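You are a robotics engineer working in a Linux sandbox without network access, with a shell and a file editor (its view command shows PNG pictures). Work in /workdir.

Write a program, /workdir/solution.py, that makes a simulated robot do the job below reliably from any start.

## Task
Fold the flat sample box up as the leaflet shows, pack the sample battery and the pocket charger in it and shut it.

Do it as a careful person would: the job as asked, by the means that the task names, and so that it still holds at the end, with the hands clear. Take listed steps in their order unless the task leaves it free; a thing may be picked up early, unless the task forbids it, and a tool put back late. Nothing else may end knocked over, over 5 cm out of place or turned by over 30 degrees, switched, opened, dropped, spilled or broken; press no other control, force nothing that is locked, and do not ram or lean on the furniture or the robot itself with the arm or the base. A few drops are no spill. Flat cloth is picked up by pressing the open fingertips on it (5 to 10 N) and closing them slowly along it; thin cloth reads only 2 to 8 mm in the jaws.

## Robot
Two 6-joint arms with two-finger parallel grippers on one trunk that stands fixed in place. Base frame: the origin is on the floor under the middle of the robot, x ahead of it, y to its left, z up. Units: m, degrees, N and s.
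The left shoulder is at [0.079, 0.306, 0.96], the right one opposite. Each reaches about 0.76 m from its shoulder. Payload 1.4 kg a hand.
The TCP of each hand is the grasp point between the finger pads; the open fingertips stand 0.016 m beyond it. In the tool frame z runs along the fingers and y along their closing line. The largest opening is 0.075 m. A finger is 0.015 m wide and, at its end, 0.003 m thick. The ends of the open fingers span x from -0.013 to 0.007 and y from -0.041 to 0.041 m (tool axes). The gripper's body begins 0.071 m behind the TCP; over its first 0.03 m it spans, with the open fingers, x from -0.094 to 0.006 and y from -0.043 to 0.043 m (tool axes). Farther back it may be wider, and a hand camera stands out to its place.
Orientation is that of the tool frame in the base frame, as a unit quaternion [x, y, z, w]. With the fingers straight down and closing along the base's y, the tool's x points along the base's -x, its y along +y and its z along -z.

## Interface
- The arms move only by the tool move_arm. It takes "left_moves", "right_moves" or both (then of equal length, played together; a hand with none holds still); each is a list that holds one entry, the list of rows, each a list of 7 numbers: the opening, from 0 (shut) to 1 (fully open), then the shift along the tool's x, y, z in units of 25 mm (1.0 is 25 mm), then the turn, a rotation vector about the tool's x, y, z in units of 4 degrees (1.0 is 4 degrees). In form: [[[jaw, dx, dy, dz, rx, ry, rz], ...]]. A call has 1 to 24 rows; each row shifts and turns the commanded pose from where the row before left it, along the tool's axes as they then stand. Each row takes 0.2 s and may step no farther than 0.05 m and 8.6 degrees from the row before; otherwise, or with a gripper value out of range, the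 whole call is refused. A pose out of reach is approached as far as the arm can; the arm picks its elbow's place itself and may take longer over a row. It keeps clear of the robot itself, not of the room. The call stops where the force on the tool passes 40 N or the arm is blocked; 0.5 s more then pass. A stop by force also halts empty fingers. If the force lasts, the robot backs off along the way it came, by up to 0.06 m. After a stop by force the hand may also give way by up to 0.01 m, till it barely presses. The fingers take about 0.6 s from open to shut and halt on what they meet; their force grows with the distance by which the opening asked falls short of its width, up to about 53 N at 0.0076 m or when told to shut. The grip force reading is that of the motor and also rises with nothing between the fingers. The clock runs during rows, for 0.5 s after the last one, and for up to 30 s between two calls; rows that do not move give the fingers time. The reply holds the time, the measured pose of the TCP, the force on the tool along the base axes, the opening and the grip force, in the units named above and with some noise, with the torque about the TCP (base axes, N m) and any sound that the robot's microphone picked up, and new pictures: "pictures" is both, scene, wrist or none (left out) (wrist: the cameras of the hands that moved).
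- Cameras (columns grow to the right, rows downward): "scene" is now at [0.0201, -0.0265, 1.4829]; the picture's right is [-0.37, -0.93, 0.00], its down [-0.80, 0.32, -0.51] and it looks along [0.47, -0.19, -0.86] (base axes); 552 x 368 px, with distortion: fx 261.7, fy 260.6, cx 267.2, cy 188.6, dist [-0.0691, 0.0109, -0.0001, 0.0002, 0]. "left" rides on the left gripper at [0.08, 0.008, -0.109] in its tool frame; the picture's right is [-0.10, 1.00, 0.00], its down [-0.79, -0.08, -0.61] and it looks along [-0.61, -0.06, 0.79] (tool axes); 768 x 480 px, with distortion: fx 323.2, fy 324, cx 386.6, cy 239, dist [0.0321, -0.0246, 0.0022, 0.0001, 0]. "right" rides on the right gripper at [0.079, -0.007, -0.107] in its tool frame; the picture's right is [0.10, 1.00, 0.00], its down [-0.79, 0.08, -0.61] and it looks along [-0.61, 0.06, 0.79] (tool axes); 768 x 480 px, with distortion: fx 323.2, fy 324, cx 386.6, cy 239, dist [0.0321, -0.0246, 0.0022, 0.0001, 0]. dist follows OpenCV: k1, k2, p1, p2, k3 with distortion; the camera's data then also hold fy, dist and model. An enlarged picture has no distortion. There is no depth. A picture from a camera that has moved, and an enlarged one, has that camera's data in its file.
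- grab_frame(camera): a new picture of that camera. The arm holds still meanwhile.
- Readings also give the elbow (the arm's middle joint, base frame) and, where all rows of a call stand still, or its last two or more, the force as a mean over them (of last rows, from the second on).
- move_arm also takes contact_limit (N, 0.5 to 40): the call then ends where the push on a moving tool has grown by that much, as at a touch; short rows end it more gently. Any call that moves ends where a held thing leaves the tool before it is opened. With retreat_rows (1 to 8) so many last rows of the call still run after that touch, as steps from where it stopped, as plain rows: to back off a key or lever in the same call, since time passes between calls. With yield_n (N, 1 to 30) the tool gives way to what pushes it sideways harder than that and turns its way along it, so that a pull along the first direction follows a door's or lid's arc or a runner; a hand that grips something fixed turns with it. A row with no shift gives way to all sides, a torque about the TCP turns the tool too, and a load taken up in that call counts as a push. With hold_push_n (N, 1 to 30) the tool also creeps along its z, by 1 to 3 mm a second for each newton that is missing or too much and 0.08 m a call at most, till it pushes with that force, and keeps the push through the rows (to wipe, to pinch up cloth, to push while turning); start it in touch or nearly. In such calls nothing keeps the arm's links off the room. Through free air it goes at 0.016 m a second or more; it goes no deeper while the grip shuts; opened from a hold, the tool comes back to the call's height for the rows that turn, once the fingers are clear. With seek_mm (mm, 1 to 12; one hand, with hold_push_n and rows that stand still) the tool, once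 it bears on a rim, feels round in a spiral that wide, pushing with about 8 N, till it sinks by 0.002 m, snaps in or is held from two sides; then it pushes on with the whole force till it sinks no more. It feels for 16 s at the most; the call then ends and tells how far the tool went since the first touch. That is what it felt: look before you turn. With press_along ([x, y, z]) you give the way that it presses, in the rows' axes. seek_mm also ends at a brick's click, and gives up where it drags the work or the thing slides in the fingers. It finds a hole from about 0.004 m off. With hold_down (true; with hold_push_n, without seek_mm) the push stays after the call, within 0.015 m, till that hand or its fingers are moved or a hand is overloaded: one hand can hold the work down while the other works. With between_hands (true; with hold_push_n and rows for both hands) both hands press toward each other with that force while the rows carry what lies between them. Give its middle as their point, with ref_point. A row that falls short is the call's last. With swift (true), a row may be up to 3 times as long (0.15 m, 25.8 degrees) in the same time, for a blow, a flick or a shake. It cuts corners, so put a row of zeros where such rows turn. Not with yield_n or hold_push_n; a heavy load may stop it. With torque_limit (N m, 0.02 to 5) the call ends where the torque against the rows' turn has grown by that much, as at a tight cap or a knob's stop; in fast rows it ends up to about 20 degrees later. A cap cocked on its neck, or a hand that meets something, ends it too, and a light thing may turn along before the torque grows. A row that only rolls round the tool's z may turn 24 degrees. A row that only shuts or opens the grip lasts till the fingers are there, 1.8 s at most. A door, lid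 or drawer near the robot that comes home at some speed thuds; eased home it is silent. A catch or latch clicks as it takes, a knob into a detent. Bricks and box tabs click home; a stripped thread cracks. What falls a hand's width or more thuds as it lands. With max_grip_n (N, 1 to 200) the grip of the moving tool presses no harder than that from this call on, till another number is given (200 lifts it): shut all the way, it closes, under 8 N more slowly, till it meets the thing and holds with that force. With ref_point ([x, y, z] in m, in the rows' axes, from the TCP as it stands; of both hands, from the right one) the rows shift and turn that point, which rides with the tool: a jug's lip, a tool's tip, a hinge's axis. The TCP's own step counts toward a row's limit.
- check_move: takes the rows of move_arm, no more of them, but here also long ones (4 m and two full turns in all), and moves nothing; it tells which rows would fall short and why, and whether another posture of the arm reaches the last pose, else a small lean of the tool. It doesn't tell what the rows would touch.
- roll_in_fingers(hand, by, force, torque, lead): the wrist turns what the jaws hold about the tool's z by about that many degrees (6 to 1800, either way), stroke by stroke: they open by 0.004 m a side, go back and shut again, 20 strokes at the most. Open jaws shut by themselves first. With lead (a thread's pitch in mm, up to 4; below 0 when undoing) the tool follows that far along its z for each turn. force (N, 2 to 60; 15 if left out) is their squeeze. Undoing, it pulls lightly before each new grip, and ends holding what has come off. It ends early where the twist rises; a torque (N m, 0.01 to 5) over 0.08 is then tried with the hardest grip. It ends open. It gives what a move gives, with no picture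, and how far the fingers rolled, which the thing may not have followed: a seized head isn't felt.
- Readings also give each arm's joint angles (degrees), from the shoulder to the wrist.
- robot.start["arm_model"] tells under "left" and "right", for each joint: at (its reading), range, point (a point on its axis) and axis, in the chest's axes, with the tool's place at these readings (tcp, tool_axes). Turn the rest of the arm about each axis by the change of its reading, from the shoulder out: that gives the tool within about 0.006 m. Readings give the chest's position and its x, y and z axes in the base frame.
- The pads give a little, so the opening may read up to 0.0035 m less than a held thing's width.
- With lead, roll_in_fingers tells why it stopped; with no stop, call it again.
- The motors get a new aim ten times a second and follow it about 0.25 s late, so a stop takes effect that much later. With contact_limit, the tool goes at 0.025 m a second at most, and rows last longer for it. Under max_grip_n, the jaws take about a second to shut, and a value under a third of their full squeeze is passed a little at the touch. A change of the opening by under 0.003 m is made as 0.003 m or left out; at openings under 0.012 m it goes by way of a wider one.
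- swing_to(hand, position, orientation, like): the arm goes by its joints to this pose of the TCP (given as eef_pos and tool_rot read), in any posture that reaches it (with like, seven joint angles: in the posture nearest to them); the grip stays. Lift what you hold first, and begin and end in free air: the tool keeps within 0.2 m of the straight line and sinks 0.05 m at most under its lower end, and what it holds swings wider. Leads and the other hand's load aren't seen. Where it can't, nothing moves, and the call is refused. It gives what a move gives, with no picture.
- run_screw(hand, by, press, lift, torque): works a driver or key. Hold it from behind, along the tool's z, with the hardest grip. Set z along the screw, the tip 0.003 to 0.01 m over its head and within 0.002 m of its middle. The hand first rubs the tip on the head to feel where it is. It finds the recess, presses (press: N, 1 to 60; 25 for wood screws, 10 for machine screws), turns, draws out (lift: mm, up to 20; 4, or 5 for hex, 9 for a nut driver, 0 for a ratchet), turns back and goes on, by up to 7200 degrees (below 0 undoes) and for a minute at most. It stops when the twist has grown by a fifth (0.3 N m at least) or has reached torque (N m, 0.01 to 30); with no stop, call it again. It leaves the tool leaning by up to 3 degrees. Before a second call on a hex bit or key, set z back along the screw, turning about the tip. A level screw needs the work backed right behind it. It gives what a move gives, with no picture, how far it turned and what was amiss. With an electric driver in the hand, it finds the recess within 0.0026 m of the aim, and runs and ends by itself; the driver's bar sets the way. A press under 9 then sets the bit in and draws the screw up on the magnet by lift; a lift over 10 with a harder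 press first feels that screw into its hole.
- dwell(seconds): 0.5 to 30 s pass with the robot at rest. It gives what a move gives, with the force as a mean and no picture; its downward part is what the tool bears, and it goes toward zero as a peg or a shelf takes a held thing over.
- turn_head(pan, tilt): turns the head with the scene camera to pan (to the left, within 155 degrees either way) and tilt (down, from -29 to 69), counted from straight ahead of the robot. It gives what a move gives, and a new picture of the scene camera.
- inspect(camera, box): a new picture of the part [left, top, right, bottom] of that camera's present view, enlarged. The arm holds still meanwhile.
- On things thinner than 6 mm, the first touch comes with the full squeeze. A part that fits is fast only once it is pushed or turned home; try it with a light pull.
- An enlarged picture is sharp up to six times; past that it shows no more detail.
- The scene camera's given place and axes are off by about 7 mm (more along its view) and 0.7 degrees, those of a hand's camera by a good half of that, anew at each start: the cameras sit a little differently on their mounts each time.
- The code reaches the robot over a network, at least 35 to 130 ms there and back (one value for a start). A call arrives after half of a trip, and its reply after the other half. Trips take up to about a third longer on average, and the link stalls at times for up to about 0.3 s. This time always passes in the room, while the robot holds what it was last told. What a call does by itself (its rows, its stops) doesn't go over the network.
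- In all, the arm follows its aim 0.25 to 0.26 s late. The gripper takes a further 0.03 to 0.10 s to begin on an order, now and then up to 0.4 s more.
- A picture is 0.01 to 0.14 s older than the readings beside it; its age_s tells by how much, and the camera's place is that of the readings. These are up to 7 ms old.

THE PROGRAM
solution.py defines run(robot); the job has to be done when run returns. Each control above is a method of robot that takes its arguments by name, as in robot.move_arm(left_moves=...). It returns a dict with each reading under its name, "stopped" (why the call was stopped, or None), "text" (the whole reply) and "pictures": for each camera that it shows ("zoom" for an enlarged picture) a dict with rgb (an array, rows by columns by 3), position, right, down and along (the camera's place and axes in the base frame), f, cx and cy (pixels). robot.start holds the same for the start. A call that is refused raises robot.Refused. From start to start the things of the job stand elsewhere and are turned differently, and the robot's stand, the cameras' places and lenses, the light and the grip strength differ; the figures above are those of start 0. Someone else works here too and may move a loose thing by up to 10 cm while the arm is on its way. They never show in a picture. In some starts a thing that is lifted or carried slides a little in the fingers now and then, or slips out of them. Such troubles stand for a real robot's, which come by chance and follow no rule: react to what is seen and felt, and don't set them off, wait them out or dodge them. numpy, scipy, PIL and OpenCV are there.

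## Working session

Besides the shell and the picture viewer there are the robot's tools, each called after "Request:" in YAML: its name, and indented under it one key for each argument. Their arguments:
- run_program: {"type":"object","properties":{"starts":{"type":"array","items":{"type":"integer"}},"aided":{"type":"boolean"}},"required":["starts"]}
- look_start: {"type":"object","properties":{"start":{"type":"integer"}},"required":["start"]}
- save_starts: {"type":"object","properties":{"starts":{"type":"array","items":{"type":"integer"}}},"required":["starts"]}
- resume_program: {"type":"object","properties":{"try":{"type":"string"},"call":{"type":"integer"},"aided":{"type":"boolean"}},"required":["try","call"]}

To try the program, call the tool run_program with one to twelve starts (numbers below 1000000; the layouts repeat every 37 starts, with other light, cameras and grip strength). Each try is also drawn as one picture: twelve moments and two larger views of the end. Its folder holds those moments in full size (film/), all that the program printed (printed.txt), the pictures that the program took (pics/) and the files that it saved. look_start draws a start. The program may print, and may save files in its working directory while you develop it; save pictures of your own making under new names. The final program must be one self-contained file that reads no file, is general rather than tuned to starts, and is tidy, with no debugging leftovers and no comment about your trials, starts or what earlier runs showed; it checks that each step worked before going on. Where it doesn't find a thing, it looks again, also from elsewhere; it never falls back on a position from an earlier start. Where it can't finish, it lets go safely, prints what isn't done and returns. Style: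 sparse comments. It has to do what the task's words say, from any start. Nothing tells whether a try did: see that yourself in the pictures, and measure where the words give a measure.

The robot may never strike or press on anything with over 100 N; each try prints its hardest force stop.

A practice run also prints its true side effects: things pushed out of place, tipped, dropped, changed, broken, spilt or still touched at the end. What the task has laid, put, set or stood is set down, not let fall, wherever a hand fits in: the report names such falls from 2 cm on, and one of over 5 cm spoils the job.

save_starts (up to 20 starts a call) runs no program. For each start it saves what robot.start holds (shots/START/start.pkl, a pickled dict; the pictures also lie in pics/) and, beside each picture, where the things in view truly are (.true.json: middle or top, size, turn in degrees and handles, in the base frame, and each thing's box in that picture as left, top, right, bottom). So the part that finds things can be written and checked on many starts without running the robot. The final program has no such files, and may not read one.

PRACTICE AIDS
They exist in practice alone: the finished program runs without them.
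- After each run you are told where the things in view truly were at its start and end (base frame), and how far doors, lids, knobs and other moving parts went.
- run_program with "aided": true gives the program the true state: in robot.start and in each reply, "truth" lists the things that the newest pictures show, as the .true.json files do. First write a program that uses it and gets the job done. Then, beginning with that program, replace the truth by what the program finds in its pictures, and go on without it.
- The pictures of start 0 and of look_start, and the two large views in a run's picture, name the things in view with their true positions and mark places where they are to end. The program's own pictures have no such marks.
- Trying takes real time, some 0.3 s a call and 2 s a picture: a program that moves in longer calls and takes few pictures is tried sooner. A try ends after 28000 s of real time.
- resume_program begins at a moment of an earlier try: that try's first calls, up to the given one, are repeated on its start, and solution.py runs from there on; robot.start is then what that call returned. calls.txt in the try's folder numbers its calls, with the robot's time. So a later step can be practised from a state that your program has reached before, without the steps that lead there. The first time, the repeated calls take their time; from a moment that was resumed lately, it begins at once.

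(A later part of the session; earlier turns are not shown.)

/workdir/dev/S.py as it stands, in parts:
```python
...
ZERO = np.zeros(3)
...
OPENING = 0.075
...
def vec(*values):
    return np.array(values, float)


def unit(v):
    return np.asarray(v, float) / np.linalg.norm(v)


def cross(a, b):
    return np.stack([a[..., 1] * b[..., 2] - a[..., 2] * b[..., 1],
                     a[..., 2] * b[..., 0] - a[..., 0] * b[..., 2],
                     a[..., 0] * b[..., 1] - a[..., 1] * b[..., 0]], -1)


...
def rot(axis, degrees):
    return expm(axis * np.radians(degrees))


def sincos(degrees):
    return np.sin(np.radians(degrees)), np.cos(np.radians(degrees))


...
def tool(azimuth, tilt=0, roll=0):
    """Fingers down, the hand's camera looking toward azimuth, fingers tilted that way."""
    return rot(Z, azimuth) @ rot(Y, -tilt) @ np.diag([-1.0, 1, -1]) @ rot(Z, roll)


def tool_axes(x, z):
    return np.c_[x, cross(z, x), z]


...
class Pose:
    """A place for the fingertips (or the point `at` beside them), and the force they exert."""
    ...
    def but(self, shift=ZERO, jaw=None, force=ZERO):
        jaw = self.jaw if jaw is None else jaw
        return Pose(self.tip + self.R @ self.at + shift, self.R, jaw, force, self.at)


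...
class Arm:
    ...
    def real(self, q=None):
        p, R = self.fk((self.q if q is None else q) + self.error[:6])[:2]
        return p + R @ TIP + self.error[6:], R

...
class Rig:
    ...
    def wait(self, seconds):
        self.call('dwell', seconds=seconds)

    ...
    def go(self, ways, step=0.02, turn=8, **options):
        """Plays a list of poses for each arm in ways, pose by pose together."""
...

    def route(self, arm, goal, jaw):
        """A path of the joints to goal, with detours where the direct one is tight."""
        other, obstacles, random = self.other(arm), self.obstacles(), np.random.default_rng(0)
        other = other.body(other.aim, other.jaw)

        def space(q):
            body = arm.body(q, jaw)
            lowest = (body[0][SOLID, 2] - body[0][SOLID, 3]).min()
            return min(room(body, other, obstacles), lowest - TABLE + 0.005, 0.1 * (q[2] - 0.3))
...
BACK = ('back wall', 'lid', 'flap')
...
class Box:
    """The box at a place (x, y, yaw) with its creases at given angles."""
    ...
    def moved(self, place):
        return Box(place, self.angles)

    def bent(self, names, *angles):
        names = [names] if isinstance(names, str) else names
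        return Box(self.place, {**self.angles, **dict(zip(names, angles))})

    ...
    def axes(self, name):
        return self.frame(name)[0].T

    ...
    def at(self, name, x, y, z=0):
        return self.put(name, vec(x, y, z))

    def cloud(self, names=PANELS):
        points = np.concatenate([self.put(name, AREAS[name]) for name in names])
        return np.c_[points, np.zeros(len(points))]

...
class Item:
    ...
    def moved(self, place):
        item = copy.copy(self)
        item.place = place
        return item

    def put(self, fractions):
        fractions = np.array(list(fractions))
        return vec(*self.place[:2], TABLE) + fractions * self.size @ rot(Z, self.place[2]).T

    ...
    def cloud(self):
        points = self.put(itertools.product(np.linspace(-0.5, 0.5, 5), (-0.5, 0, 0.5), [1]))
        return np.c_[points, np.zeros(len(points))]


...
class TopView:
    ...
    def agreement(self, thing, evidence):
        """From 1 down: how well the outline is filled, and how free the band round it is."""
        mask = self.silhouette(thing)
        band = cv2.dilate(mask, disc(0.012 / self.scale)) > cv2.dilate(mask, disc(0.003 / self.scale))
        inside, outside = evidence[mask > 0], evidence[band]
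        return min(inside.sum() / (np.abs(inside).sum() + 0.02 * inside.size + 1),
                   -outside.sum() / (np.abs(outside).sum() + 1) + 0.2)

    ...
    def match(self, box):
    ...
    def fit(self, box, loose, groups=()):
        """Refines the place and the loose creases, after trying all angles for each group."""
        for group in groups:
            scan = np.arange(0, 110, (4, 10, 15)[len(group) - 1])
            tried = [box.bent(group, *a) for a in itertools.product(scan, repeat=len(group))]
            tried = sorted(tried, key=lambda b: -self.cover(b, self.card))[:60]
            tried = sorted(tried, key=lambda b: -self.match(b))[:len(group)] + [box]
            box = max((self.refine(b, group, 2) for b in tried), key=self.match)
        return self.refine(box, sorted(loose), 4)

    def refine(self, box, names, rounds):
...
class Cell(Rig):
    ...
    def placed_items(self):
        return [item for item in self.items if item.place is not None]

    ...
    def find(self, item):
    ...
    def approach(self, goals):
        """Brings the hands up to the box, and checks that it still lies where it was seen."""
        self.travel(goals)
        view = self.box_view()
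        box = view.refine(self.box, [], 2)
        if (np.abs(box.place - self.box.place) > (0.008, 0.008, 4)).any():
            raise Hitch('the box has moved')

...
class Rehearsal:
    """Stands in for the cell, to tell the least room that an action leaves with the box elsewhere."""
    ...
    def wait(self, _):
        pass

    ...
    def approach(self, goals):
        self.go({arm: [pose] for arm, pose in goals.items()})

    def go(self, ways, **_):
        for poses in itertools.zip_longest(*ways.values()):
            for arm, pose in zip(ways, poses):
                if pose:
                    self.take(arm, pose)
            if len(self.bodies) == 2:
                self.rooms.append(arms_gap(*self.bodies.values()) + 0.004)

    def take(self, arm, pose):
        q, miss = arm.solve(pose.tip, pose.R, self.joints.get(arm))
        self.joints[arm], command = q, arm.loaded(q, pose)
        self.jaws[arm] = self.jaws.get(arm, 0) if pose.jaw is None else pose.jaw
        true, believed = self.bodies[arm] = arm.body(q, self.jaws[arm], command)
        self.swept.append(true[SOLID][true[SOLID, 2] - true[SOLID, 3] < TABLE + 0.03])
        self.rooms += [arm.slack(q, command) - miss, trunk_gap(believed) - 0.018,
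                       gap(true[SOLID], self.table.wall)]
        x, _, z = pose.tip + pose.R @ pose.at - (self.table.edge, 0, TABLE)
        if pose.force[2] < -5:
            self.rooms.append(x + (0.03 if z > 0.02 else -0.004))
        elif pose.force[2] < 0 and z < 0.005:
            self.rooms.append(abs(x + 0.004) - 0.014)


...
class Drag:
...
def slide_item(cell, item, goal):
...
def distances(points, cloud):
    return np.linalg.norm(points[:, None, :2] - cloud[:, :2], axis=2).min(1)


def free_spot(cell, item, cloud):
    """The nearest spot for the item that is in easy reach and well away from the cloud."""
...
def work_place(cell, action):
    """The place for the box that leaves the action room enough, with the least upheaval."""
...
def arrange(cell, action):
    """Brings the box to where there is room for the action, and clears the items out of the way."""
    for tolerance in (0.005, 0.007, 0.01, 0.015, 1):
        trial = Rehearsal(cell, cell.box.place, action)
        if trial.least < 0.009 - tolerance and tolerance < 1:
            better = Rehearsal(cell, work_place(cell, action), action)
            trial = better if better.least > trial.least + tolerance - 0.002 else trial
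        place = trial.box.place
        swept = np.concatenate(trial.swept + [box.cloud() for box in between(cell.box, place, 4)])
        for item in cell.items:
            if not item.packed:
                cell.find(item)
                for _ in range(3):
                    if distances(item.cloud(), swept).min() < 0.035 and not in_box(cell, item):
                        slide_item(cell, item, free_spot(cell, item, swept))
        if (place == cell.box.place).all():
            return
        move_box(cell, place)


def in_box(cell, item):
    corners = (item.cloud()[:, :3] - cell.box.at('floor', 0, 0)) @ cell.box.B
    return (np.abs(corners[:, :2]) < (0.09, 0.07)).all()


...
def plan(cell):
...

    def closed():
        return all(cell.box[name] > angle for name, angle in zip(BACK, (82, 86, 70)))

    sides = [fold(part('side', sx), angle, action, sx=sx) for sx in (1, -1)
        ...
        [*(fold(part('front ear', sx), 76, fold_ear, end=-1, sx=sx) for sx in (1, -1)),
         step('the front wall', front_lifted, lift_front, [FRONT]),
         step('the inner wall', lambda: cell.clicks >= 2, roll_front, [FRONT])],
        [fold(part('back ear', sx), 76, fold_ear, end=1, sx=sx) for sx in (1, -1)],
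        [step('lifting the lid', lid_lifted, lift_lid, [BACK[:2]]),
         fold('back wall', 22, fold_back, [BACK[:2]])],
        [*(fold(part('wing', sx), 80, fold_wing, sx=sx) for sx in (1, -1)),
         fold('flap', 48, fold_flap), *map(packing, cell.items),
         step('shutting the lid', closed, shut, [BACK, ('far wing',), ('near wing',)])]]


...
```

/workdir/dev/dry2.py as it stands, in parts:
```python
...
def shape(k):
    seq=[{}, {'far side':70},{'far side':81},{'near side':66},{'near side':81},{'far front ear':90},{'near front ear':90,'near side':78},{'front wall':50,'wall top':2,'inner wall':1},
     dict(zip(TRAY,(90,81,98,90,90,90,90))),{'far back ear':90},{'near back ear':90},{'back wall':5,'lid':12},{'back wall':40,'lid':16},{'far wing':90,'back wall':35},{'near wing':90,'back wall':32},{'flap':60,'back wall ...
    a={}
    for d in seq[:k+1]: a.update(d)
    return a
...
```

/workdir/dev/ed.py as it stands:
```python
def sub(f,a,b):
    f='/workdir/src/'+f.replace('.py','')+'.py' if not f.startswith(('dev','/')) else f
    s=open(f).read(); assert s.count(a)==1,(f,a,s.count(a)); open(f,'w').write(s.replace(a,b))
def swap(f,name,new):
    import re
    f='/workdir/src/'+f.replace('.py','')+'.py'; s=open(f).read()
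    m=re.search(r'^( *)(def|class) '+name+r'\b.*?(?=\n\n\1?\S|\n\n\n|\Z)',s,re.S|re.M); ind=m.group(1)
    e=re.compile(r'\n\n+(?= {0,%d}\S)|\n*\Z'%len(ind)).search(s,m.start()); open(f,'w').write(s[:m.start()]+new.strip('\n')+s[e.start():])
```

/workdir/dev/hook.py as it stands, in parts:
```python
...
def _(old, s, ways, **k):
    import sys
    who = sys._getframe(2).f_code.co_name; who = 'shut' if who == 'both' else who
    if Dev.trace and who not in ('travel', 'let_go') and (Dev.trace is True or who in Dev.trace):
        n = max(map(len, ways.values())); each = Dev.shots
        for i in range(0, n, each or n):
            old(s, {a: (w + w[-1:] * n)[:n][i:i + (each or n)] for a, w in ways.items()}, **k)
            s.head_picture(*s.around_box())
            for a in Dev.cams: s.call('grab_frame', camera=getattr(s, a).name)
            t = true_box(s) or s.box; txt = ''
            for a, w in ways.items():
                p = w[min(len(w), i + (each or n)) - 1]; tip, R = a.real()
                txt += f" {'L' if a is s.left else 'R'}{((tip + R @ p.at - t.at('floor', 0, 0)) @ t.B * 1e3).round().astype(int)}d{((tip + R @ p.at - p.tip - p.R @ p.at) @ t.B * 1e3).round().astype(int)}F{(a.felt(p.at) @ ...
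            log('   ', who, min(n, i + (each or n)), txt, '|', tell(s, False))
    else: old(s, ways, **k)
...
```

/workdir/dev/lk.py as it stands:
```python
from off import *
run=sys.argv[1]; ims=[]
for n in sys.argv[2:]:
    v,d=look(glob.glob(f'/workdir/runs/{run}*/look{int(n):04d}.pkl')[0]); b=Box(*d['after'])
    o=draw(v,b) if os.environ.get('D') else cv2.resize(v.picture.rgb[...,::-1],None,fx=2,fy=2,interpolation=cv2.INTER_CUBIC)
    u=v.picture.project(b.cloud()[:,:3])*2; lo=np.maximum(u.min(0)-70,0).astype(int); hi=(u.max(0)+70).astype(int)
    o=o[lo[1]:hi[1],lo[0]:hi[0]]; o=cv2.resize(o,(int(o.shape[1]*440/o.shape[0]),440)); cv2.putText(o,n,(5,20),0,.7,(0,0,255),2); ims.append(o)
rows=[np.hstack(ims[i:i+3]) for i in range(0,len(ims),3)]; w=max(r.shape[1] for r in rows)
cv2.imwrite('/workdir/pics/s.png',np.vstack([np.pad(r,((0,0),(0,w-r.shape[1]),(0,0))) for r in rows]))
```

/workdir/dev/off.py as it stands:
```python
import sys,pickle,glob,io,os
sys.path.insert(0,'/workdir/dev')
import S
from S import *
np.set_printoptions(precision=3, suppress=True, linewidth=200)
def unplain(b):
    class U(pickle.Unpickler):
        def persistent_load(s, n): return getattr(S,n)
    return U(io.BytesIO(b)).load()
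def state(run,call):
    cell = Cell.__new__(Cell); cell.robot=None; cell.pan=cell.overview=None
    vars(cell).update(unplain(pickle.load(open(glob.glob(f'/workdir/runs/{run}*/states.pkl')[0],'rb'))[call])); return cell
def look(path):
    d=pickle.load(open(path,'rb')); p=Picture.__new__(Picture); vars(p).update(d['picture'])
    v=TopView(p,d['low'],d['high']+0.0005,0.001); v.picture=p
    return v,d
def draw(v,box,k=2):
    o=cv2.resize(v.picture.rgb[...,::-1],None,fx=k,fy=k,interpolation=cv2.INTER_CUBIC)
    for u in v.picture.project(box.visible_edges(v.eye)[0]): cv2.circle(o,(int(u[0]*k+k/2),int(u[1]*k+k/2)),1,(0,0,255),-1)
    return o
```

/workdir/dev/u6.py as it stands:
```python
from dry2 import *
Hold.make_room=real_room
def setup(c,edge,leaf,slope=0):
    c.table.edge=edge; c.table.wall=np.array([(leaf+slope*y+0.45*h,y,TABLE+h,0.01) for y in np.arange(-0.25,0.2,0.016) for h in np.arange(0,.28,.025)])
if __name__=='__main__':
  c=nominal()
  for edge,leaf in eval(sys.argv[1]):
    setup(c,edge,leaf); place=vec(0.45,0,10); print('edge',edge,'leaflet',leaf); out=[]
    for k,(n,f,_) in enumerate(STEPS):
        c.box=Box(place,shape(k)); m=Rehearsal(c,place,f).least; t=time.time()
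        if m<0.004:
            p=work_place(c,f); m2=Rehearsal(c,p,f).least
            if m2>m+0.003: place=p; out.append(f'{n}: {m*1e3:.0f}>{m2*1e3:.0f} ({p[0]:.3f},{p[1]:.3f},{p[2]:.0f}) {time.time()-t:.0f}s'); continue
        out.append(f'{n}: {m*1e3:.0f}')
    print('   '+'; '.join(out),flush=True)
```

Request:
resume_program:
  try: "055_start2"
  call: 414
  aided: true

```text
start 2: the program ran to its end; ended at 1172 s after 102 calls; force stops 0; side effects: none; picture: runs/056_start2/film.png
truly, at the start (base frame, m): flat sample box middle [0.42, 0.002, 0.741], turned -169.0 degrees; sample battery middle [0.42, 0.459, 0.748], turned -46.0 degrees; flat sample box inside top [0.42, 0.001, 0.743], turned -169.0 degrees; pocket charger middle [0.31, -0.4, 0.749], turned -129.0 degrees; flat sample box right lid wing middle [0.356, -0.204, 0.741], turned to 0.0 degrees (shut 90.0, open 0.0); flat sample box right back ear middle [0.325, -0.111, 0.741], turned to 0.0 degrees (shut 90.0, open 0.0); flat sample box lid middle [0.456, -0.18, 0.741], turned to -0.0 degrees (shut 90.0, open 0.0); flat sample box back wall middle [0.439, -0.092, 0.741], turned to -0.0 degrees (shut 90.0, open 0.0); flat sample box lid flap middle [0.473, -0.264, 0.741], turned to -0.0 degrees (shut 90.0, open 0.0); flat sample box right side middle [0.306, -0.02, 0.741], turned to -0.0 degrees (shut 90.0, open 0.0); flat sample box left lid wing middle [0.558, -0.163, 0.741], turned to 0.0 degrees (shut 90.0, open 0.0); flat sample box left back ear middle [0.551, -0.066, 0.741], turned to 0.0 degrees (shut 90.0, open 0.0); flat sample box right front ear middle [0.288, 0.071, 0.741], turned to -0.0 degrees (shut 90.0, open 0.0); flat sample box left side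 middle [0.533, 0.025, 0.741], turned to -0.0 degrees (shut 90.0, open 0.0); flat sample box front wall middle [0.401, 0.096, 0.741], turned to -0.0 degrees (shut 90.0, open 0.0); flat sample box wall top middle [0.395, 0.128, 0.741], turned to -0.0 degrees (shut 90.0, open 0.0)
truly, at the end (base frame, m): flat sample box middle [0.406, 0.071, 0.741], turned -176.0 degrees; sample battery middle [0.37, 0.062, 0.751], turned -175.0 degrees; flat sample box inside top [0.406, 0.069, 0.743], turned -176.0 degrees; pocket charger middle [0.446, 0.074, 0.752], turned 4.0 degrees; flat sample box wall top middle [0.402, 0.134, 0.8], turned to 81.8 degrees (shut 90.0, open 0.0); flat sample box front wall middle [0.402, 0.138, 0.771], turned to 89.6 degrees (shut 90.0, open 0.0); flat sample box inner wall middle [0.402, 0.131, 0.772], turned to 97.4 degrees (shut 90.0, open 0.0)
truly, parts that move: flat sample box right lid wing turns from 90 (shut) to 0 (open) degrees: 0 at the start, 0 to 151.1 on the way, 89.9 at the end; flat sample box right back ear turns from 90 (shut) to 0 (open) degrees: 0 at the start, -3.3 to 150.5 on the way, 89.7 at the end; flat sample box lid turns from 90 (shut) to 0 (open) degrees: -0 at the start, -0 to 42.8 on the way, 24.4 at the end; flat sample box back wall turns from 90 (shut) to 0 (open) degrees: -0 at the start, -1 to 90.5 on the way, 60.1 at the end; flat sample box lid flap turns from 90 (shut) to 0 (open) degrees: -0 at the start, -17.7 to 105.3 on the way, 62.3 at the end; flat sample box right side turns from 90 (shut) to 0 (open) degrees: -0 at the start, -0 to 136.1 on the way, 91.3 at the end; flat sample box left lid wing turns from 90 (shut) to 0 (open) degrees: 0 at the start, 0 to 150.7 on the way, 89.6 at the end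; flat sample box left back ear turns from 90 (shut) to 0 (open) degrees: 0 at the start, -2.3 to 140.5 on the way, 87.2 at the end
END box 0.406 -0.071 -4 err(14,-3,0.8) S+~90 S-~90 FE+~90 FE-=90 fr=90 top=82 in=97 BE+~80 BE-~93 bk~42 lid~26 flap~60 W+~86 W-~92 516 calls
```

```bash
cd /workdir && W=260 dev/tr 056 L | sed -E 's/S\+[=~][0-9]+ S-[=~][0-9]+ FE\+[=~][0-9]+ FE-[=~][0-9]+ fr[=~][0-9]+ top[=~][0-9]+ in[=~][0-9]+//' ; ls runs/056_start2/pics | grep png | tr '\n' ' '
```

```text
[414 0s] ===== shutting the lid
[423 1096s] see 0  BE+~80 BE-~93 bk~20 lid=19(est 26) flap=62(est 50) W+~90 W-=90 1s
428 #1 L[10 198 95]d[1 1 1]F[1 -1 0]w75.1 R[14 -74 45]d[-1 -2 2]F[0 2 -1]w0.0 | 0  bk=26 lid=19 flap=62 W+=90 W-=90
430 #2 L[10 105 153]d[-1 0 -1]F[0 -1 0]w75.1 R[13 -72 45]d[-1 -1 2]F[0 2 -1]w0.0 | 0  bk=58 lid=29 flap=62 W+=90 W-=90
432 #3 L[10 50 156]d[-2 0 2]F[0 -2 0]w75.1 R[13 -72 46]d[-2 0 3]F[1 2 -1]w0.0 | 0 FE+=90 FE-=90 fr=90 top=82 in=97 BE+=88 BE-=90 bk=75 lid=34 flap=62 W+=90 W-=90
434 #4 L[11 37 141]d[0 3 5]F[1 -5 -1]w74.8 R[12 -70 44]d[-2 -2 1]F[0 3 -1]w0.0 | -1 FE+=91 FE-=90 fr=90 top=82 in=97 BE+=90 BE-=90 bk=90 lid=26 flap=62 W+=90 W-=90
436 #5 L[8 40 140]d[-2 -2 22]F[2 -5 -5]w74.5 R[13 -70 43]d[-1 -2 0]F[0 4 0]w0.0 | -1 FE+=91 FE-=90 fr=90 top=82 in=97 BE+=90 BE-=90 bk=90 lid=29 flap=62 W+=90 W-=90
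438 #6 L[8 37 138]d[-1 -1 34]F[3 -10 -9]w74.2 R[13 -69 43]d[0 -3 0]F[0 4 -1]w0.0 | -1 FE+=91 FE-=90 fr=90 top=82 in=97 BE+=90 BE-=91 bk=90 lid=38 flap=62 W+=90 W-=90
440 #7 L[7 33 136]d[2 -3 38]F[3 -9 -10]w74.2 R[12 -70 42]d[1 -6 -1]F[0 5 -1]w0.0 | -2 FE+=91 FE-=90 fr=90 top=82 in=97 BE+=90 BE-=91 bk=90 lid=37 flap=62 W+=90 W-=90
442 #8 L[8 28 133]d[2 -6 40]F[3 -8 -10]w74.2 R[12 -70 42]d[1 -6 -1]F[0 5 -1]w0.0 | -2 FE+=91 FE-=90 fr=90 top=82 in=97 BE+=90 BE-=91 bk=90 lid=37 flap=62 W+=90 W-=90
444 #1 R[13 -70 41]d[2 -6 -2]F[0 3 -1]w0.0 | -2 FE+=91 FE-=90 fr=90 top=82 in=97 BE+=90 BE-=91 bk=90 lid=37 flap=62 W+=90 W-=90
446 #2 R[10 -108 41]d[-3 0 -2]F[0 0 1]w0.0 | -2 S-=91 FE+=90 FE-=90 fr=90 top=82 in=97 BE+=90 BE-=90 bk=90 lid=36 W+=90 W-=90
448 #3 R[10 -101 144]d[-2 -2 -2]F[0 0 0]w0.0 | -2 S+=89 S-=91 fr=90 top=82 in=97 BE+=90 BE-=90 bk=90 lid=36 flap=61 W+=90 W-=90
450 #4 R[6 -62 148]d[-4 -3 2]F[1 1 -2]w0.0 | -2 S+=89 S-=91 fr=90 top=82 in=97 BE+=90 BE-=90 bk=90 lid=36 flap=61 W+=90 W-=90
452 #1 L[4 38 98]d[-1 -2 6]F[1 -2 -3]w75.1 R[7 -58 122]d[-2 -1 1]F[0 1 -2]w0.0 | -2 S-=91 FE-=90 fr=90 top=82 in=97 BE+=90 BE-=90 bk=90 lid=38 flap=61 W+=90 W-=90
454 #2 L[3 37 98]d[-1 -3 5]F[0 -2 -3]w75.1 R[5 -49 102]d[-5 2 -1]F[0 1 -1]w0.0 | -2 S-=91 FE+=90 FE-=90 fr=90 top=82 in=97 BE+=90 BE-=90 bk=90 lid=39 flap=61 W-=90
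456 #3 L[3 37 97]d[-1 -3 5]F[0 -3 -2]w75.1 R[4 -42 94]d[-6 4 0]F[0 1 0]w0.0 | -2 S-=91 FE+=90 FE-=90 fr=90 top=82 in=97 BE+=90 BE-=90 bk=90 lid=39 flap=63 W-=90
458 #4 L[3 37 98]d[-1 -3 6]F[0 -4 -2]w75.1 R[2 -33 93]d[-6 6 2]F[0 2 0]w0.0 | -2 FE+=90 FE-=90 fr=90 top=82 in=97 BE+=90 BE-=90 bk=90 lid=38 flap=66 W+=90 W-=90
460 #5 L[3 39 98]d[-1 -3 6]F[1 -4 -2]w75.1 R[2 -27 93]d[-7 6 5]F[0 3 -1]w0.0 | -2 FE+=90 FE-=90 fr=90 top=82 in=97 BE+=90 BE-=90 bk=90 lid=37 flap=62 W+=90 W-=90
462 #6 L[3 38 99]d[-1 -4 6]F[1 -4 -2]w75.1 R[2 -27 93]d[-7 6 5]F[0 2 -1]w0.0 | -2 FE+=90 FE-=90 fr=90 top=82 in=97 BE+=90 BE-=90 bk=90 lid=37 flap=62 W+=90 W-=90
464 #1 L[4 39 99]d[1 -6 13]F[0 -4 -4]w75.1 R[1 -22 87]d[-7 6 5]F[0 3 -1]w0.0 | -3 S-=91 FE+=90 FE-=90 fr=90 top=82 in=97 BE+=90 BE-=90 bk=90 lid=36 flap=69 W-=90
466 #2 L[4 38 98]d[1 -6 16]F[2 -5 -5]w75.1 R[2 -22 78]d[-6 7 6]F[1 4 -1]w0.0 | -3 S-=91 FE+=90 FE-=90 fr=90 top=82 in=97 BE+=90 BE-=90 bk=90 lid=38 flap=72 W-=90
468 #3 L[4 36 97]d[2 -7 18]F[1 -5 -6]w75.1 R[2 -23 69]d[-6 6 5]F[0 3 -1]w0.0 | -3 S-=91 FE+=90 FE-=90 fr=90 top=82 in=97 BE+=90 BE-=90 bk=90 lid=40 flap=77 W-=90
470 #4 L[4 36 96]d[1 -7 18]F[1 -5 -6]w75.1 R[2 -23 69]d[-6 6 5]F[0 3 -1]w0.0 | -3 S-=91 FE+=90 FE-=90 fr=90 top=82 in=97 BE+=90 BE-=90 bk=90 lid=40 flap=77 W-=90
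472 #1 L[5 39 90]d[3 -4 12]F[1 -3 -6]w75.1 R[5 -34 66]d[-4 -1 -3]F[0 0 0]w0.0 | -3 S-=91 FE+=90 FE-=90 fr=90 top=82 in=97 BE+=90 BE-=90 bk=90 lid=43 flap=62 W-=90
474 #2 L[5 39 90]d[2 -4 11]F[1 -3 -6]w75.1 R[8 -64 80]d[-3 -1 -4]F[0 -1 1]w0.0 | -3 S-=91 FE+=90 FE-=90 fr=90 top=82 in=97 BE+=90 BE-=90 bk=90 lid=43 flap=62 W-=90
476 #3 L[5 40 90]d[3 -3 11]F[1 -3 -6]w75.1 R[6 -48 107]d[-3 -9 -10]F[0 1 1]w0.0 | -3 S-=91 FE+=90 FE-=90 fr=90 top=82 in=97 BE+=90 BE-=90 bk=90 lid=42 flap=60 W-=90
478 #4 L[4 45 93]d[4 -1 14]F[2 -6 -8]w75.1 R[6 -23 94]d[0 -17 -11]F[0 6 -1]w0.0 | -4 FE+=90 FE-=90 fr=90 top=82 in=97 BE+=90 BE-=90 bk=90 lid=33 flap=98 W+=90 W-=90
480 #5 L[4 45 93]d[4 -1 14]F[2 -5 -8]w75.1 R[6 -20 87]d[0 -12 -6]F[0 5 -2]w0.0 | -4 FE+=90 FE-=90 fr=90 top=82 in=97 BE+=90 BE-=90 bk=90 lid=34 flap=105 W+=90 W-=90
482 #6 L[5 44 91]d[4 -3 12]F[1 -4 -7]w75.1 R[2 -22 75]d[-3 -12 -11]F[0 4 -3]w0.0 | -4 S-=91 FE+=90 FE-=90 fr=90 top=82 in=97 BE+=90 BE-=90 bk=90 lid=37 flap=104 W-=90
484 #1 L[5 44 93]d[4 -3 14]F[1 -2 -3]w75.1 | -4 S-=91 FE+=90 FE-=90 fr=90 top=82 in=97 BE+=90 BE-=90 bk=90 lid=37 flap=104 W-=90
486 #2 L[-3 107 116]d[1 1 -2]F[0 0 1]w75.1 | -4  BE-=90 bk=60 lid=24 flap=62 W-=90
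488 #1 R[-4 -25 57]d[-10 -13 -18]F[0 2 -2]w0.0 | -4  BE-=90 bk=60 lid=24 flap=62 W-=90
490 #2 R[-5 -27 50]d[-11 -14 -18]F[0 2 -2]w0.0 | -4  BE-=90 bk=60 lid=24 flap=62 W-=90
492 #3 R[-5 -27 50]d[-11 -14 -18]F[0 2 -2]w0.0 | -4  BE-=90 bk=60 lid=24 flap=62 W-=90
494 #4 R[4 -17 64]d[-2 -5 -3]F[0 1 0]w0.0 | -4  BE-=90 bk=60 lid=24 flap=62 W-=90
496 #5 R[5 -25 91]d[-2 -2 1]F[0 0 -1]w22.0 | -4 S-=91 FE+=90 FE-=90 fr=90 top=82 in=97 BE-=90 bk=60 lid=24 flap=62 W+=90 W-=90
498 #1 R[6 -24 75]d[-1 -1 3]F[0 0 -2]w22.0 | -4  BE-=90 bk=60 lid=24 flap=62 W-=90
500 #2 R[6 -24 63]d[-1 -1 3]F[0 0 -2]w22.0 | -4  BE-=90 bk=60 lid=24 flap=62 W-=90
502 #3 R[-3 -32 50]d[-10 -9 -10]F[0 0 -1]w22.0 | -4  BE-=90 bk=60 lid=24 flap=62 W-=90
504 #4 R[-16 -40 34]d[-23 -17 -25]F[0 0 -2]w22.0 | -4 S-=91 FE+=90 FE-=90 fr=90 top=82 in=97 BE-=90 bk=60 lid=24 flap=62 W+=90 W-=90
506 #5 R[-16 -41 34]d[-23 -18 -25]F[0 0 -2]w22.0 | -4 S-=91 FE+=90 FE-=90 fr=90 top=82 in=97 BE-=90 bk=60 lid=24 flap=62 W+=90 W-=90
508 #6 R[-17 -41 34]d[-24 -18 -25]F[0 0 -2]w22.0 | -4 S-=91 FE+=90 FE-=90 fr=90 top=82 in=97 BE-=90 bk=60 lid=24 flap=62 W+=90 W-=90
510 #7 R[5 -27 55]d[-2 -4 -4]F[0 0 2]w22.0 | -4  BE-=90 bk=60 lid=24 flap=62 W-=90
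512 #8 R[5 -25 106]d[-2 -2 -3]F[0 0 1]w22.0 | -4 S-=91 FE+=90 FE-=90 fr=90 top=82 in=97 BE-=90 bk=60 lid=24 flap=62 W+=90 W-=90
[516 1172s] see -4  BE+~80 BE-~93 bk~42 lid~26 flap~60 W+~86 W-~92 2s
[516 1172s] ===== shutting the lid
467_zoom.png 469_scene.png 470_zoom.png 476_zoom.png 479_zoom.png 481_zoom.png 483_zoom.png 485_zoom.png 487_zoom.png 489_zoom.png 491_zoom.png 493_zoom.png 495_zoom.png 497_zoom.png 499_zoom.png 501_zoom.png 503_zoom.png 505_zoom.png 507_zoom.png 509_zoom.png 511_zoom.png 513_zoom.png 515_zoom.png 517_zoom.png 519_zoom.png 521_zoom.png 523_zoom.png 525_zoom.png 527_zoom.png 529_zoom.png 531_zoom.png 534_zoom.png 536_zoom.png 538_zoom.png 540_zoom.png 542_zoom.png 544_zoom.png 546_zoom.png 548_zoom.png 550_zoom.png 552_zoom.png 554_zoom.png 556_zoom.png 558_zoom.png 560_zoom.png 562_zoom.png 564_zoom.png 566_zoom.png 570_zoom.png 
```

```bash
cd /workdir && cat dev/sheet.py | head -30; P=runs/056_start2/pics; python3 - <<'E'
import cv2,numpy as np
ims=[]
for n in (481,485,487,489,491,495,505,507,521):
    im=cv2.imread(f'/workdir/runs/056_start2/pics/{n}_zoom.png'); print(im.shape)
    h,w=im.shape[:2]; im=im[int(h*.1):int(h*.9),int(w*.15):int(w*.85)]; im=cv2.resize(im,(600,int(600*im.shape[0]/im.shape[1]))); cv2.putText(im,str(n),(5,20),0,.7,(0,0,255),2); ims.append(im)
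cv2.imwrite('/workdir/pics/s.png',np.vstack([np.hstack(ims[i:i+3]) for i in (0,3,6)]))
E
```

```text
import sys
from PIL import Image, ImageDraw
def sheet(files,cols=3,out='pics/s.png',w=None):
    ims=[Image.open(f).convert('RGB') for f in files]
    W=w or ims[0].size[0]; H=int(W*2/3)
    o=Image.new('RGB',(W*cols,H*((len(ims)+cols-1)//cols)))
    for k,(i,f) in enumerate(zip(ims,files)):
        s=min(W/i.size[0],H/i.size[1]); i=i.resize((int(i.size[0]*s),int(i.size[1]*s)),Image.LANCZOS)
        ImageDraw.Draw(i).text((3,3),f.split('/')[-1],fill=(255,0,0)); o.paste(i,((k%cols)*W,(k//cols)*H))
    o.save(out)
if __name__=='__main__':
    sheet(sys.argv[3:],int(sys.argv[1]),w=int(sys.argv[2]) or None)
(372, 552, 3)
(372, 552, 3)
(372, 552, 3)
(372, 552, 3)
(372, 552, 3)
(372, 552, 3)
(372, 552, 3)
(372, 552, 3)
(372, 552, 3)
```

View /workdir/pics/s.png

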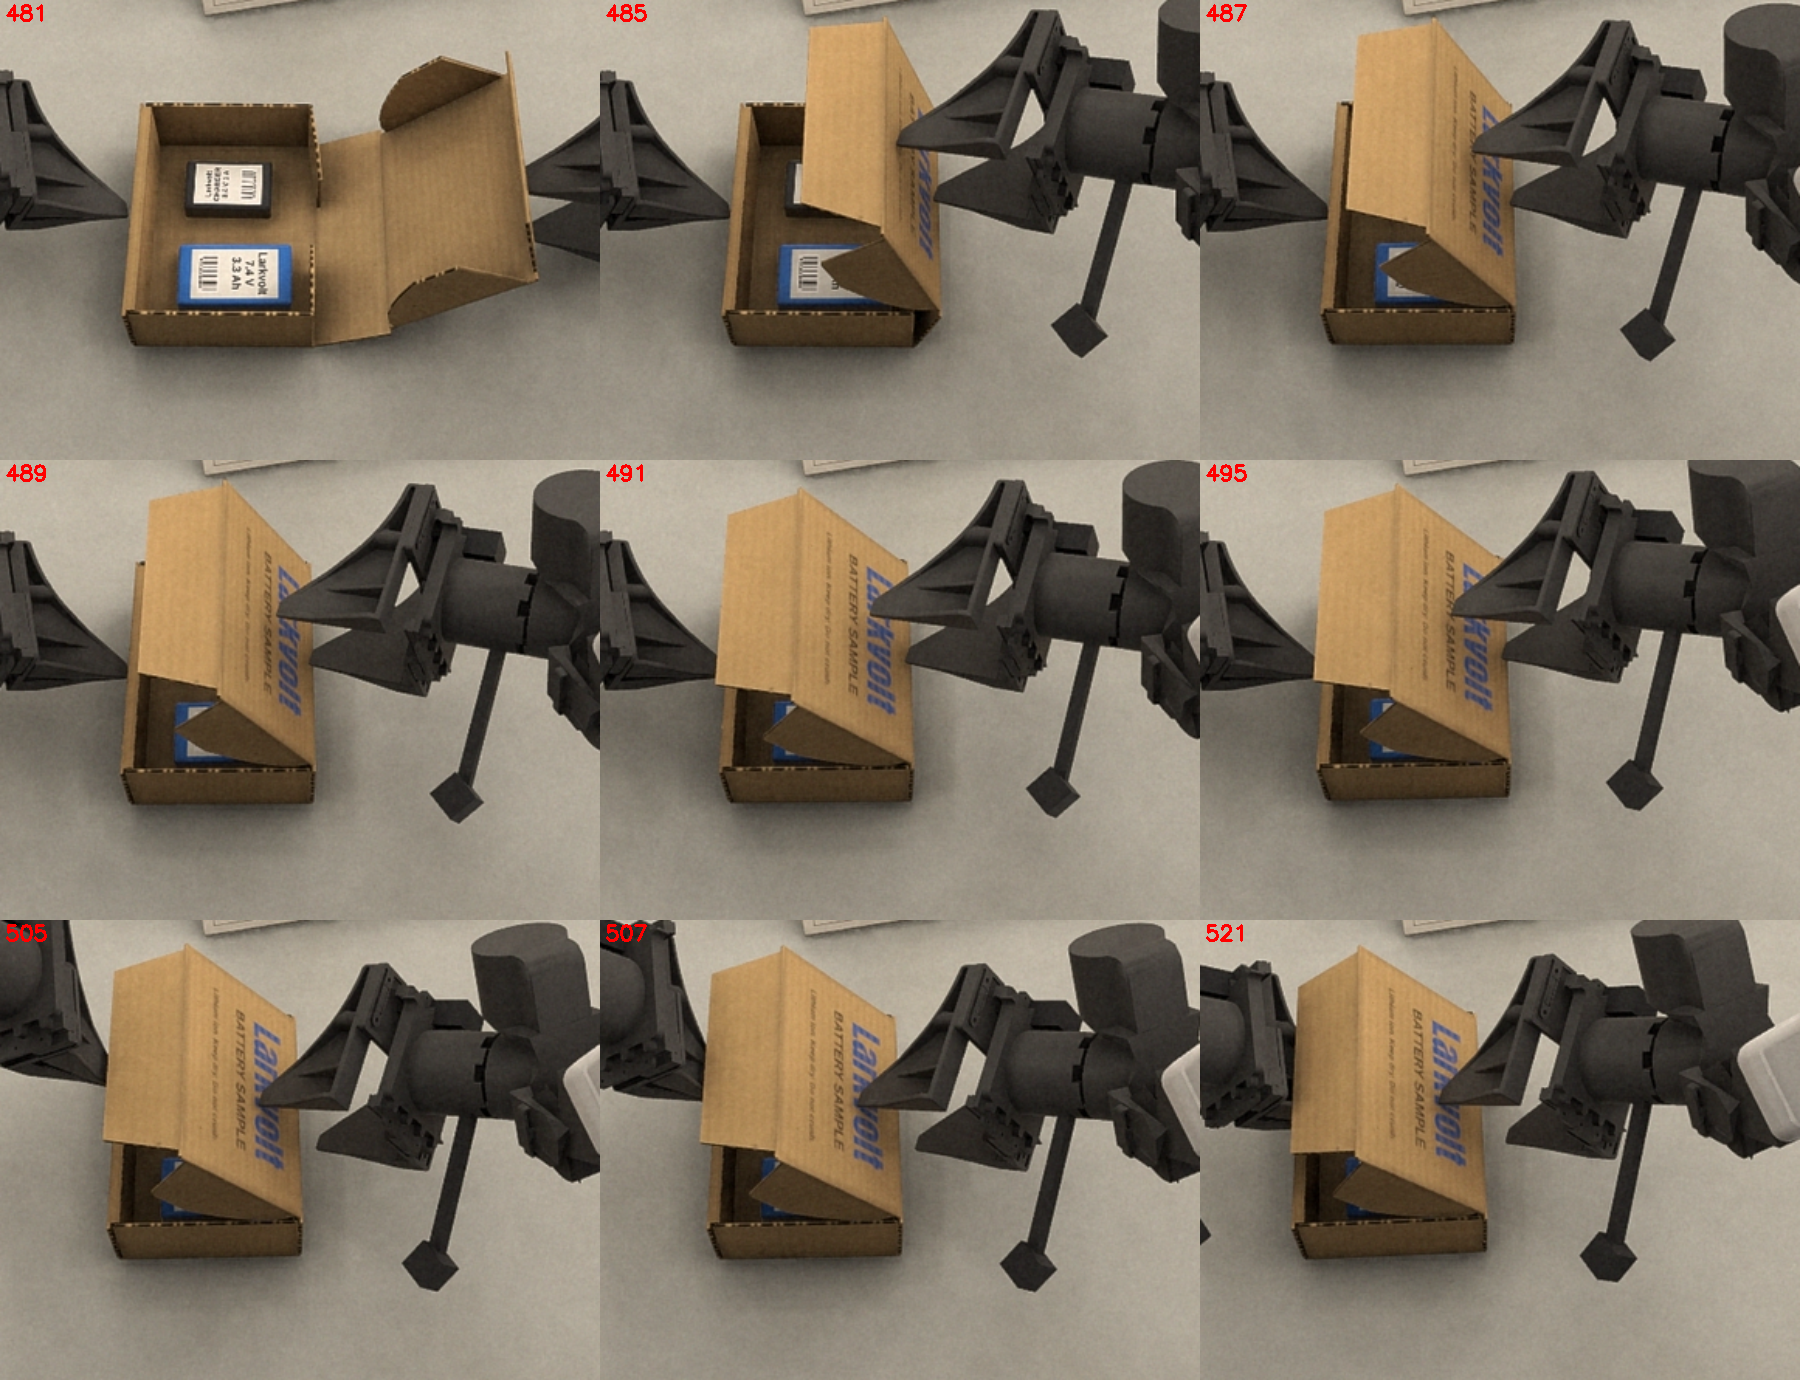

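```bash
cd /workdir
cat > dev/w1.py <<'E'
from off import *
import time
for n in (438,453,482):
    v,d=look(f'/workdir/runs/055_start2/look{n:04d}.pkl'); b0=Box(*d['before']); a=Box(*d['after'])
    print(n,'before',b0.place,[round(b0[k]) for k in BACK],'after',a.place,[round(a[k]) for k in BACK+('far wing','near wing')],round(v.match(a)),round(v.agreement(a,v.card),2))
    base=b0.bent(('far wing','near wing'),90,90)
    for ang in ((51,53,33),(60,24,62),(42,29,58)):
        t=v.refine(v.refine(base.bent(BACK,*ang),[],3),list(BACK),4); print('   ',ang,t.place,[round(t[k]) for k in BACK],round(v.match(t)),round(v.agreement(t,v.card),2))
    t0=time.time(); t=v.fit(base,set(BACK),[BACK]); print('   fit',t.place,[round(t[k]) for k in BACK],round(v.match(t)),round(v.agreement(t,v.card),2),time.time()-t0)
E
python3 dev/w1.py; D=1 python3 dev/lk.py 055_start2 438 453 482
```

```text
438 before [ 0.41  -0.042  1.125] [20, 26, 50] after [ 0.419 -0.066 -2.625] [42, 29, 58, 87, 92] 46354 0.9
    (51, 53, 33) [ 0.422 -0.046 15.188] [41, 57, 33] 26924 0.14
    (60, 24, 62) [ 0.419 -0.062 -2.25 ] [48, 23, 58] 45099 0.9
    (42, 29, 58) [ 0.419 -0.066 -2.438] [42, 29, 58] 46268 0.9
   fit [ 0.419 -0.062 -1.875] [48, 23, 59] 45177 0.9 1.7347791194915771
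453 before [ 0.419 -0.066 -2.625] [42, 29, 58] after [ 0.429 -0.07  -3.375] [61, 34, 61, 64, 20] 31125 0.83
    (51, 53, 33) [ 0.429 -0.069 -3.   ] [51, 53, 32] 32707 0.84
    (60, 24, 62) [ 0.429 -0.07  -3.75 ] [64, 28, 67] 30569 0.83
    (42, 29, 58) [ 0.429 -0.069 -3.188] [61, 35, 59] 31244 0.84
   fit [ 0.429 -0.07  -3.188] [60, 36, 59] 31246 0.83 1.5411837100982666
482 before [ 0.332  0.164 50.75 ] [61, 34, 61] after [ 0.334  0.156 48.5  ] [61, 34, 61, 64, 20] 32922 0.74
    (51, 53, 33) [ 0.333  0.157 48.5  ] [51, 53, 32] 35328 0.76
    (60, 24, 62) [ 0.333  0.156 48.875] [60, 36, 58] 33541 0.75
    (42, 29, 58) [ 0.334  0.155 48.875] [61, 34, 59] 33513 0.75
   fit [ 0.331  0.158 49.438] [56, 45, 38] 34693 0.75 1.778686285018921
```

View /workdir/pics/s.png

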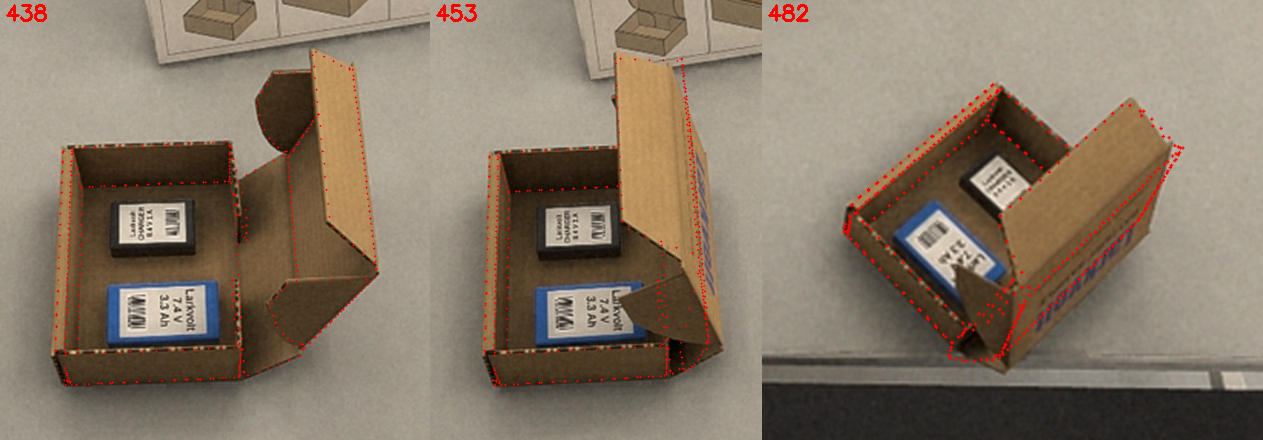

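```bash
cd /workdir && cp -r src dev/src_056 && cat > dev/w2.py <<'E'
from ed import *
swap('f_folds','shut','''
def tuck_flap(cell):
    """The left hand swings the lid over and backs the box up; the right one tucks the flap in."""
    box, left, right = cell.box, cell.left, cell.right
    B, ahead = box.B, box.B[:, 1]
    back, lid, flap = (box[name] for name in BACK)

    def swing(back, lid, forward=0, down=0, jaw=1):
        """One finger on the lid; the other comes to lie behind the back wall."""
        point = box.bent(BACK, back, lid).at('lid', 0, 0.1764, -0.003)
        tilt = min(78, 177 - back - np.degrees(np.arcsin(sincos(lid)[0] * 0.052 / 0.078)))
        return Pose(point, B @ rot(X, -tilt) @ tool(0, 20), jaw, -forward * ahead - down * Z,
                    -(0.0015 + jaw * OPENING / 2) * Y)

    def steady(force=0):
        return Pose(box.at('floor', 0, -0.07, 0.04), B @ rot(X, 62) @ tool(0, 15), 0, ahead * force)

    def corner(lid, flap, force=0, down=0):
        """One finger on the lid and one on the flap."""
        bent = box.bent(BACK, 90, lid, flap)
        point = bent.at('flap', 0, 0.2805, -0.002)
        span = bent.at('lid', 0, 0.22, -0.003) - point
        width, y = np.linalg.norm(span), unit(span)
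        z = unit(y * y[2] - Z)
        return Pose(point, tool_axes(cross(y, z), z) @ rot(Y, -15), width / OPENING,
                    bent.axes('flap')[2] * force - down * Z, vec(0.004, -width / 2, 0))

    def both(pairs):
        return dict(zip((left, right), map(list, zip(*pairs))))

    touch, bent = swing(back, lid, jaw=0), min(max(lid + 10, 34), 50)
    cell.approach({left: touch.but(0.065 * ahead), right: steady().but(-0.025 * ahead)})
    cell.go(both([(touch, steady()), (swing(max(back, 50), lid + 3, 1, -0.5, 0), steady(0.5)),
                  (swing(max(back, 68), bent - 3, 1.8), steady(1)),
                  (swing(88, bent, 2.5, 0.5), steady(1.5))]), step=0.012, turn=5)
    extra = cell.track(both([(swing(90, angle, 2.5, down), steady(2))
                             for angle, down in ((46, 3), (54, 4.5), (54, 4.5), (54, 4.5))]))
    cell.wait(4)
    above = corner(54, flap).but(0.04 * Z)
    cell.go({left: [swing(90, 54, 0.5, 5 - extra[left][2])],
             right: [steady(), steady().but(-0.05 * ahead), above.but(-0.09 * ahead, 0), above,
                     corner(54, flap)]})
    extra = cell.track(both([(swing(90, 54, forward), corner(*push, 2)) for forward, *push in (
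        (1.5, 57, flap + 5, 0.3), (2, 58, 82, 2), (3.5, 59, 100, 4), (4.5, 60, 113, 5),
        (4.5, 60, 113, 5), (4.5, 64, 113, 5), (4.5, 69, 112, 5))]))
    cell.go(both([(swing(90, 54, 4.5), corner(72, 110, 5, 2))] * 2), extra=extra)
    cell.go(both([(swing(90, 54, forward), corner(*push)) for forward, *push in (
        (2, 73, 95, 1, 3), (0.5, 73, 65, 0, 3.5), (0.5, 78, 45, 0, 4), (0.5, 83, 35, 0, 4))]), turn=5)
    cell.go({left: [swing(90, 54).but(0.03 * Z + 0.05 * ahead)]})
    cell.wait(8)
    cell.go({right: [corner(83, 35), corner(83, 35).but(0.05 * Z)]})


def press_lid(cell):
    """One finger presses on the lid; the other meets the wall's top, which stops it level."""
    level = Pose(cell.box.at('floor', 0, -0.051, 0.0595), cell.box.B @ tool(0, 15), 0.3)
    cell.approach({cell.right: level.but(0.06 * Z)})
    way = [level.but(0.012 * Z), level] + [level.but(force=-press * Z) for press in (5, 12, 12)]
    cell.go({cell.right: way}, step=0.012)
    cell.wait(8)
    cell.go({cell.right: [level, level.but(0.05 * Z)]}, step=0.012)
''')
sub('f_folds',"cell.go(both([(swing(90, 54, 4.5), corner(72, 110, 5, 2))] * 2), extra=extra)\n    ","")
sub('f_folds',"extra = cell.track(both([(swing(90, 54, forward), corner(*push, 2))","cell.track(both([(swing(90, 54, forward), corner(*push, 2))")
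sub('f_folds',"(4.5, 69, 112, 5))]))","(4.5, 72, 111, 5))]))")
sub('b_rig','''    def route(self''','''    def track(self, ways):
        """Plays the poses one by one, with extra force where the fingers lag; gives that force."""
        extra = dict.fromkeys(ways, ZERO)
        for poses in zip(*ways.values()):
            self.go({arm: [pose.but(force=pose.force + extra[arm])] for arm, pose in zip(ways, poses)},
                    step=0.012, turn=5)
            for arm, pose in zip(ways, poses):
                tip, R = arm.real()
                extra[arm] = np.clip(extra[arm] + 200 * (pose.tip - tip + (pose.R - R) @ pose.at), -5, 5)
        return extra

    def route(self''')
sub('e_cell','''    def take(self''','''    def track(self, ways):
        self.go(ways)
        return dict.fromkeys(ways, ZERO)

    def take(self''')
sub('e_cell',"return [item for item in self.items if item.place is not None]","return [item.in_berth(self.box) if item.packed else item\n                for item in self.items if item.place is not None]")
sub('c_box','''    def put(self, fractions)''','''    def in_berth(self, box):
        return self.moved(vec(*box.at('floor', self.berth, 0.004)[:2], box.place[2] + 90))

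    def put(self, fractions)''')
sub('g_job','''    def closed():
        return all(cell.box[name] > angle for name, angle in zip(BACK, (82, 86, 70)))
''','''    def lid_past(*angles):
        return lambda: all(cell.box[name] > angle for name, angle in zip(BACK, angles))
''')
sub('g_job',"""step('shutting the lid', closed, shut, [BACK, ('far wing',), ('near wing',)])]]""","""step('tucking the flap in', lid_past(78, 68, 70), tuck_flap, [BACK]),
         step('shutting the lid', lid_past(82, 87, 70), press_lid, [BACK])]]""")
sub('g_job','''        trial = Rehearsal(cell, cell.box.place, action)
''','''        loose = [item for item in cell.items if not item.packed]
        for item in loose:
            cell.find(item)
        trial = Rehearsal(cell, cell.box.place, action)
''')
sub('g_job','''        for item in cell.items:
            if not item.packed:
                cell.find(item)
                for _ in range(3):
                    if distances(item.cloud(), swept).min() < 0.035 and not in_box(cell, item):
                        slide_item(cell, item, free_spot(cell, item, swept))
''','''        for item in loose * 3:
            if distances(item.cloud(), swept).min() < 0.035 and not in_box(cell, item):
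                slide_item(cell, item, free_spot(cell, item, swept))
''')
sub('d_sight',"[:len(group)] + [box]","[:2 * len(group) - 1] + [box]")
sub('dev/hook.py',"who = 'shut' if who == 'both' else who","who = sys._getframe(3).f_code.co_name if who == 'track' else who")
E
python3 dev/w2.py && ./build && cat dev/u9.py && cat > dev/w3.py <<'E'
from off import *
import time
for run,call in (('055_start2',414),):
    cell=state(run,call); print(cell.box.place,[cell.box[k] for k in BACK])
    for act in (tuck_flap,press_lid):
        p=work_place(cell,act); r=Rehearsal(cell,p,act); print(act.__name__,p,round(r.least,4),np.argmin(r.rooms),len(r.rooms))
    for y in (-.12,-.08,-.04,0,.04):
        print(y,[round(Rehearsal(cell,vec(x,y,0),tuck_flap).least*1e3) for x in np.arange(.33,.52,.02)])
E
python3 dev/w3.py
```

```text
from u6 import *
c=nominal()
k=int(sys.argv[1]); n,f,_=STEPS[k]
for edge,leaf in [(0.2,0.55),(0.25,0.62),(0.31,0.68),(0.365,0.73)]:
    setup(c,edge,leaf); c.box=Box((0.41,-0.05,5),shape(k)); m=Rehearsal(c,c.box.place,f).least
    p=work_place(c,f); print(n,edge,round(m*1e3),p,round(Rehearsal(c,p,f).least*1e3),fmt(rehearse(c,k,p)))
[ 0.37  -0.046  0.375] [np.float64(19.75), np.float64(25.75), np.float64(50.5)]
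tuck_flap [ 0.4   -0.048  0.   ] -0.0074 94 177
press_lid [ 0.4   -0.048  0.   ] 0.0565 19 28
-0.12 [-72, -53, -33, -13, -8, -9, -9, -9, -10, -10]
-0.08 [-67, -52, -33, -13, -8, -8, -9, -9, -9, -10]
-0.04 [-72, -53, -33, -13, -7, -8, -8, -8, -9, -9]
0 [-71, -53, -33, -13, -7, -7, -8, -8, -8, -74]
0.04 [-50, -48, -32, -12, -7, -7, -7, -8, -80, -69]
```

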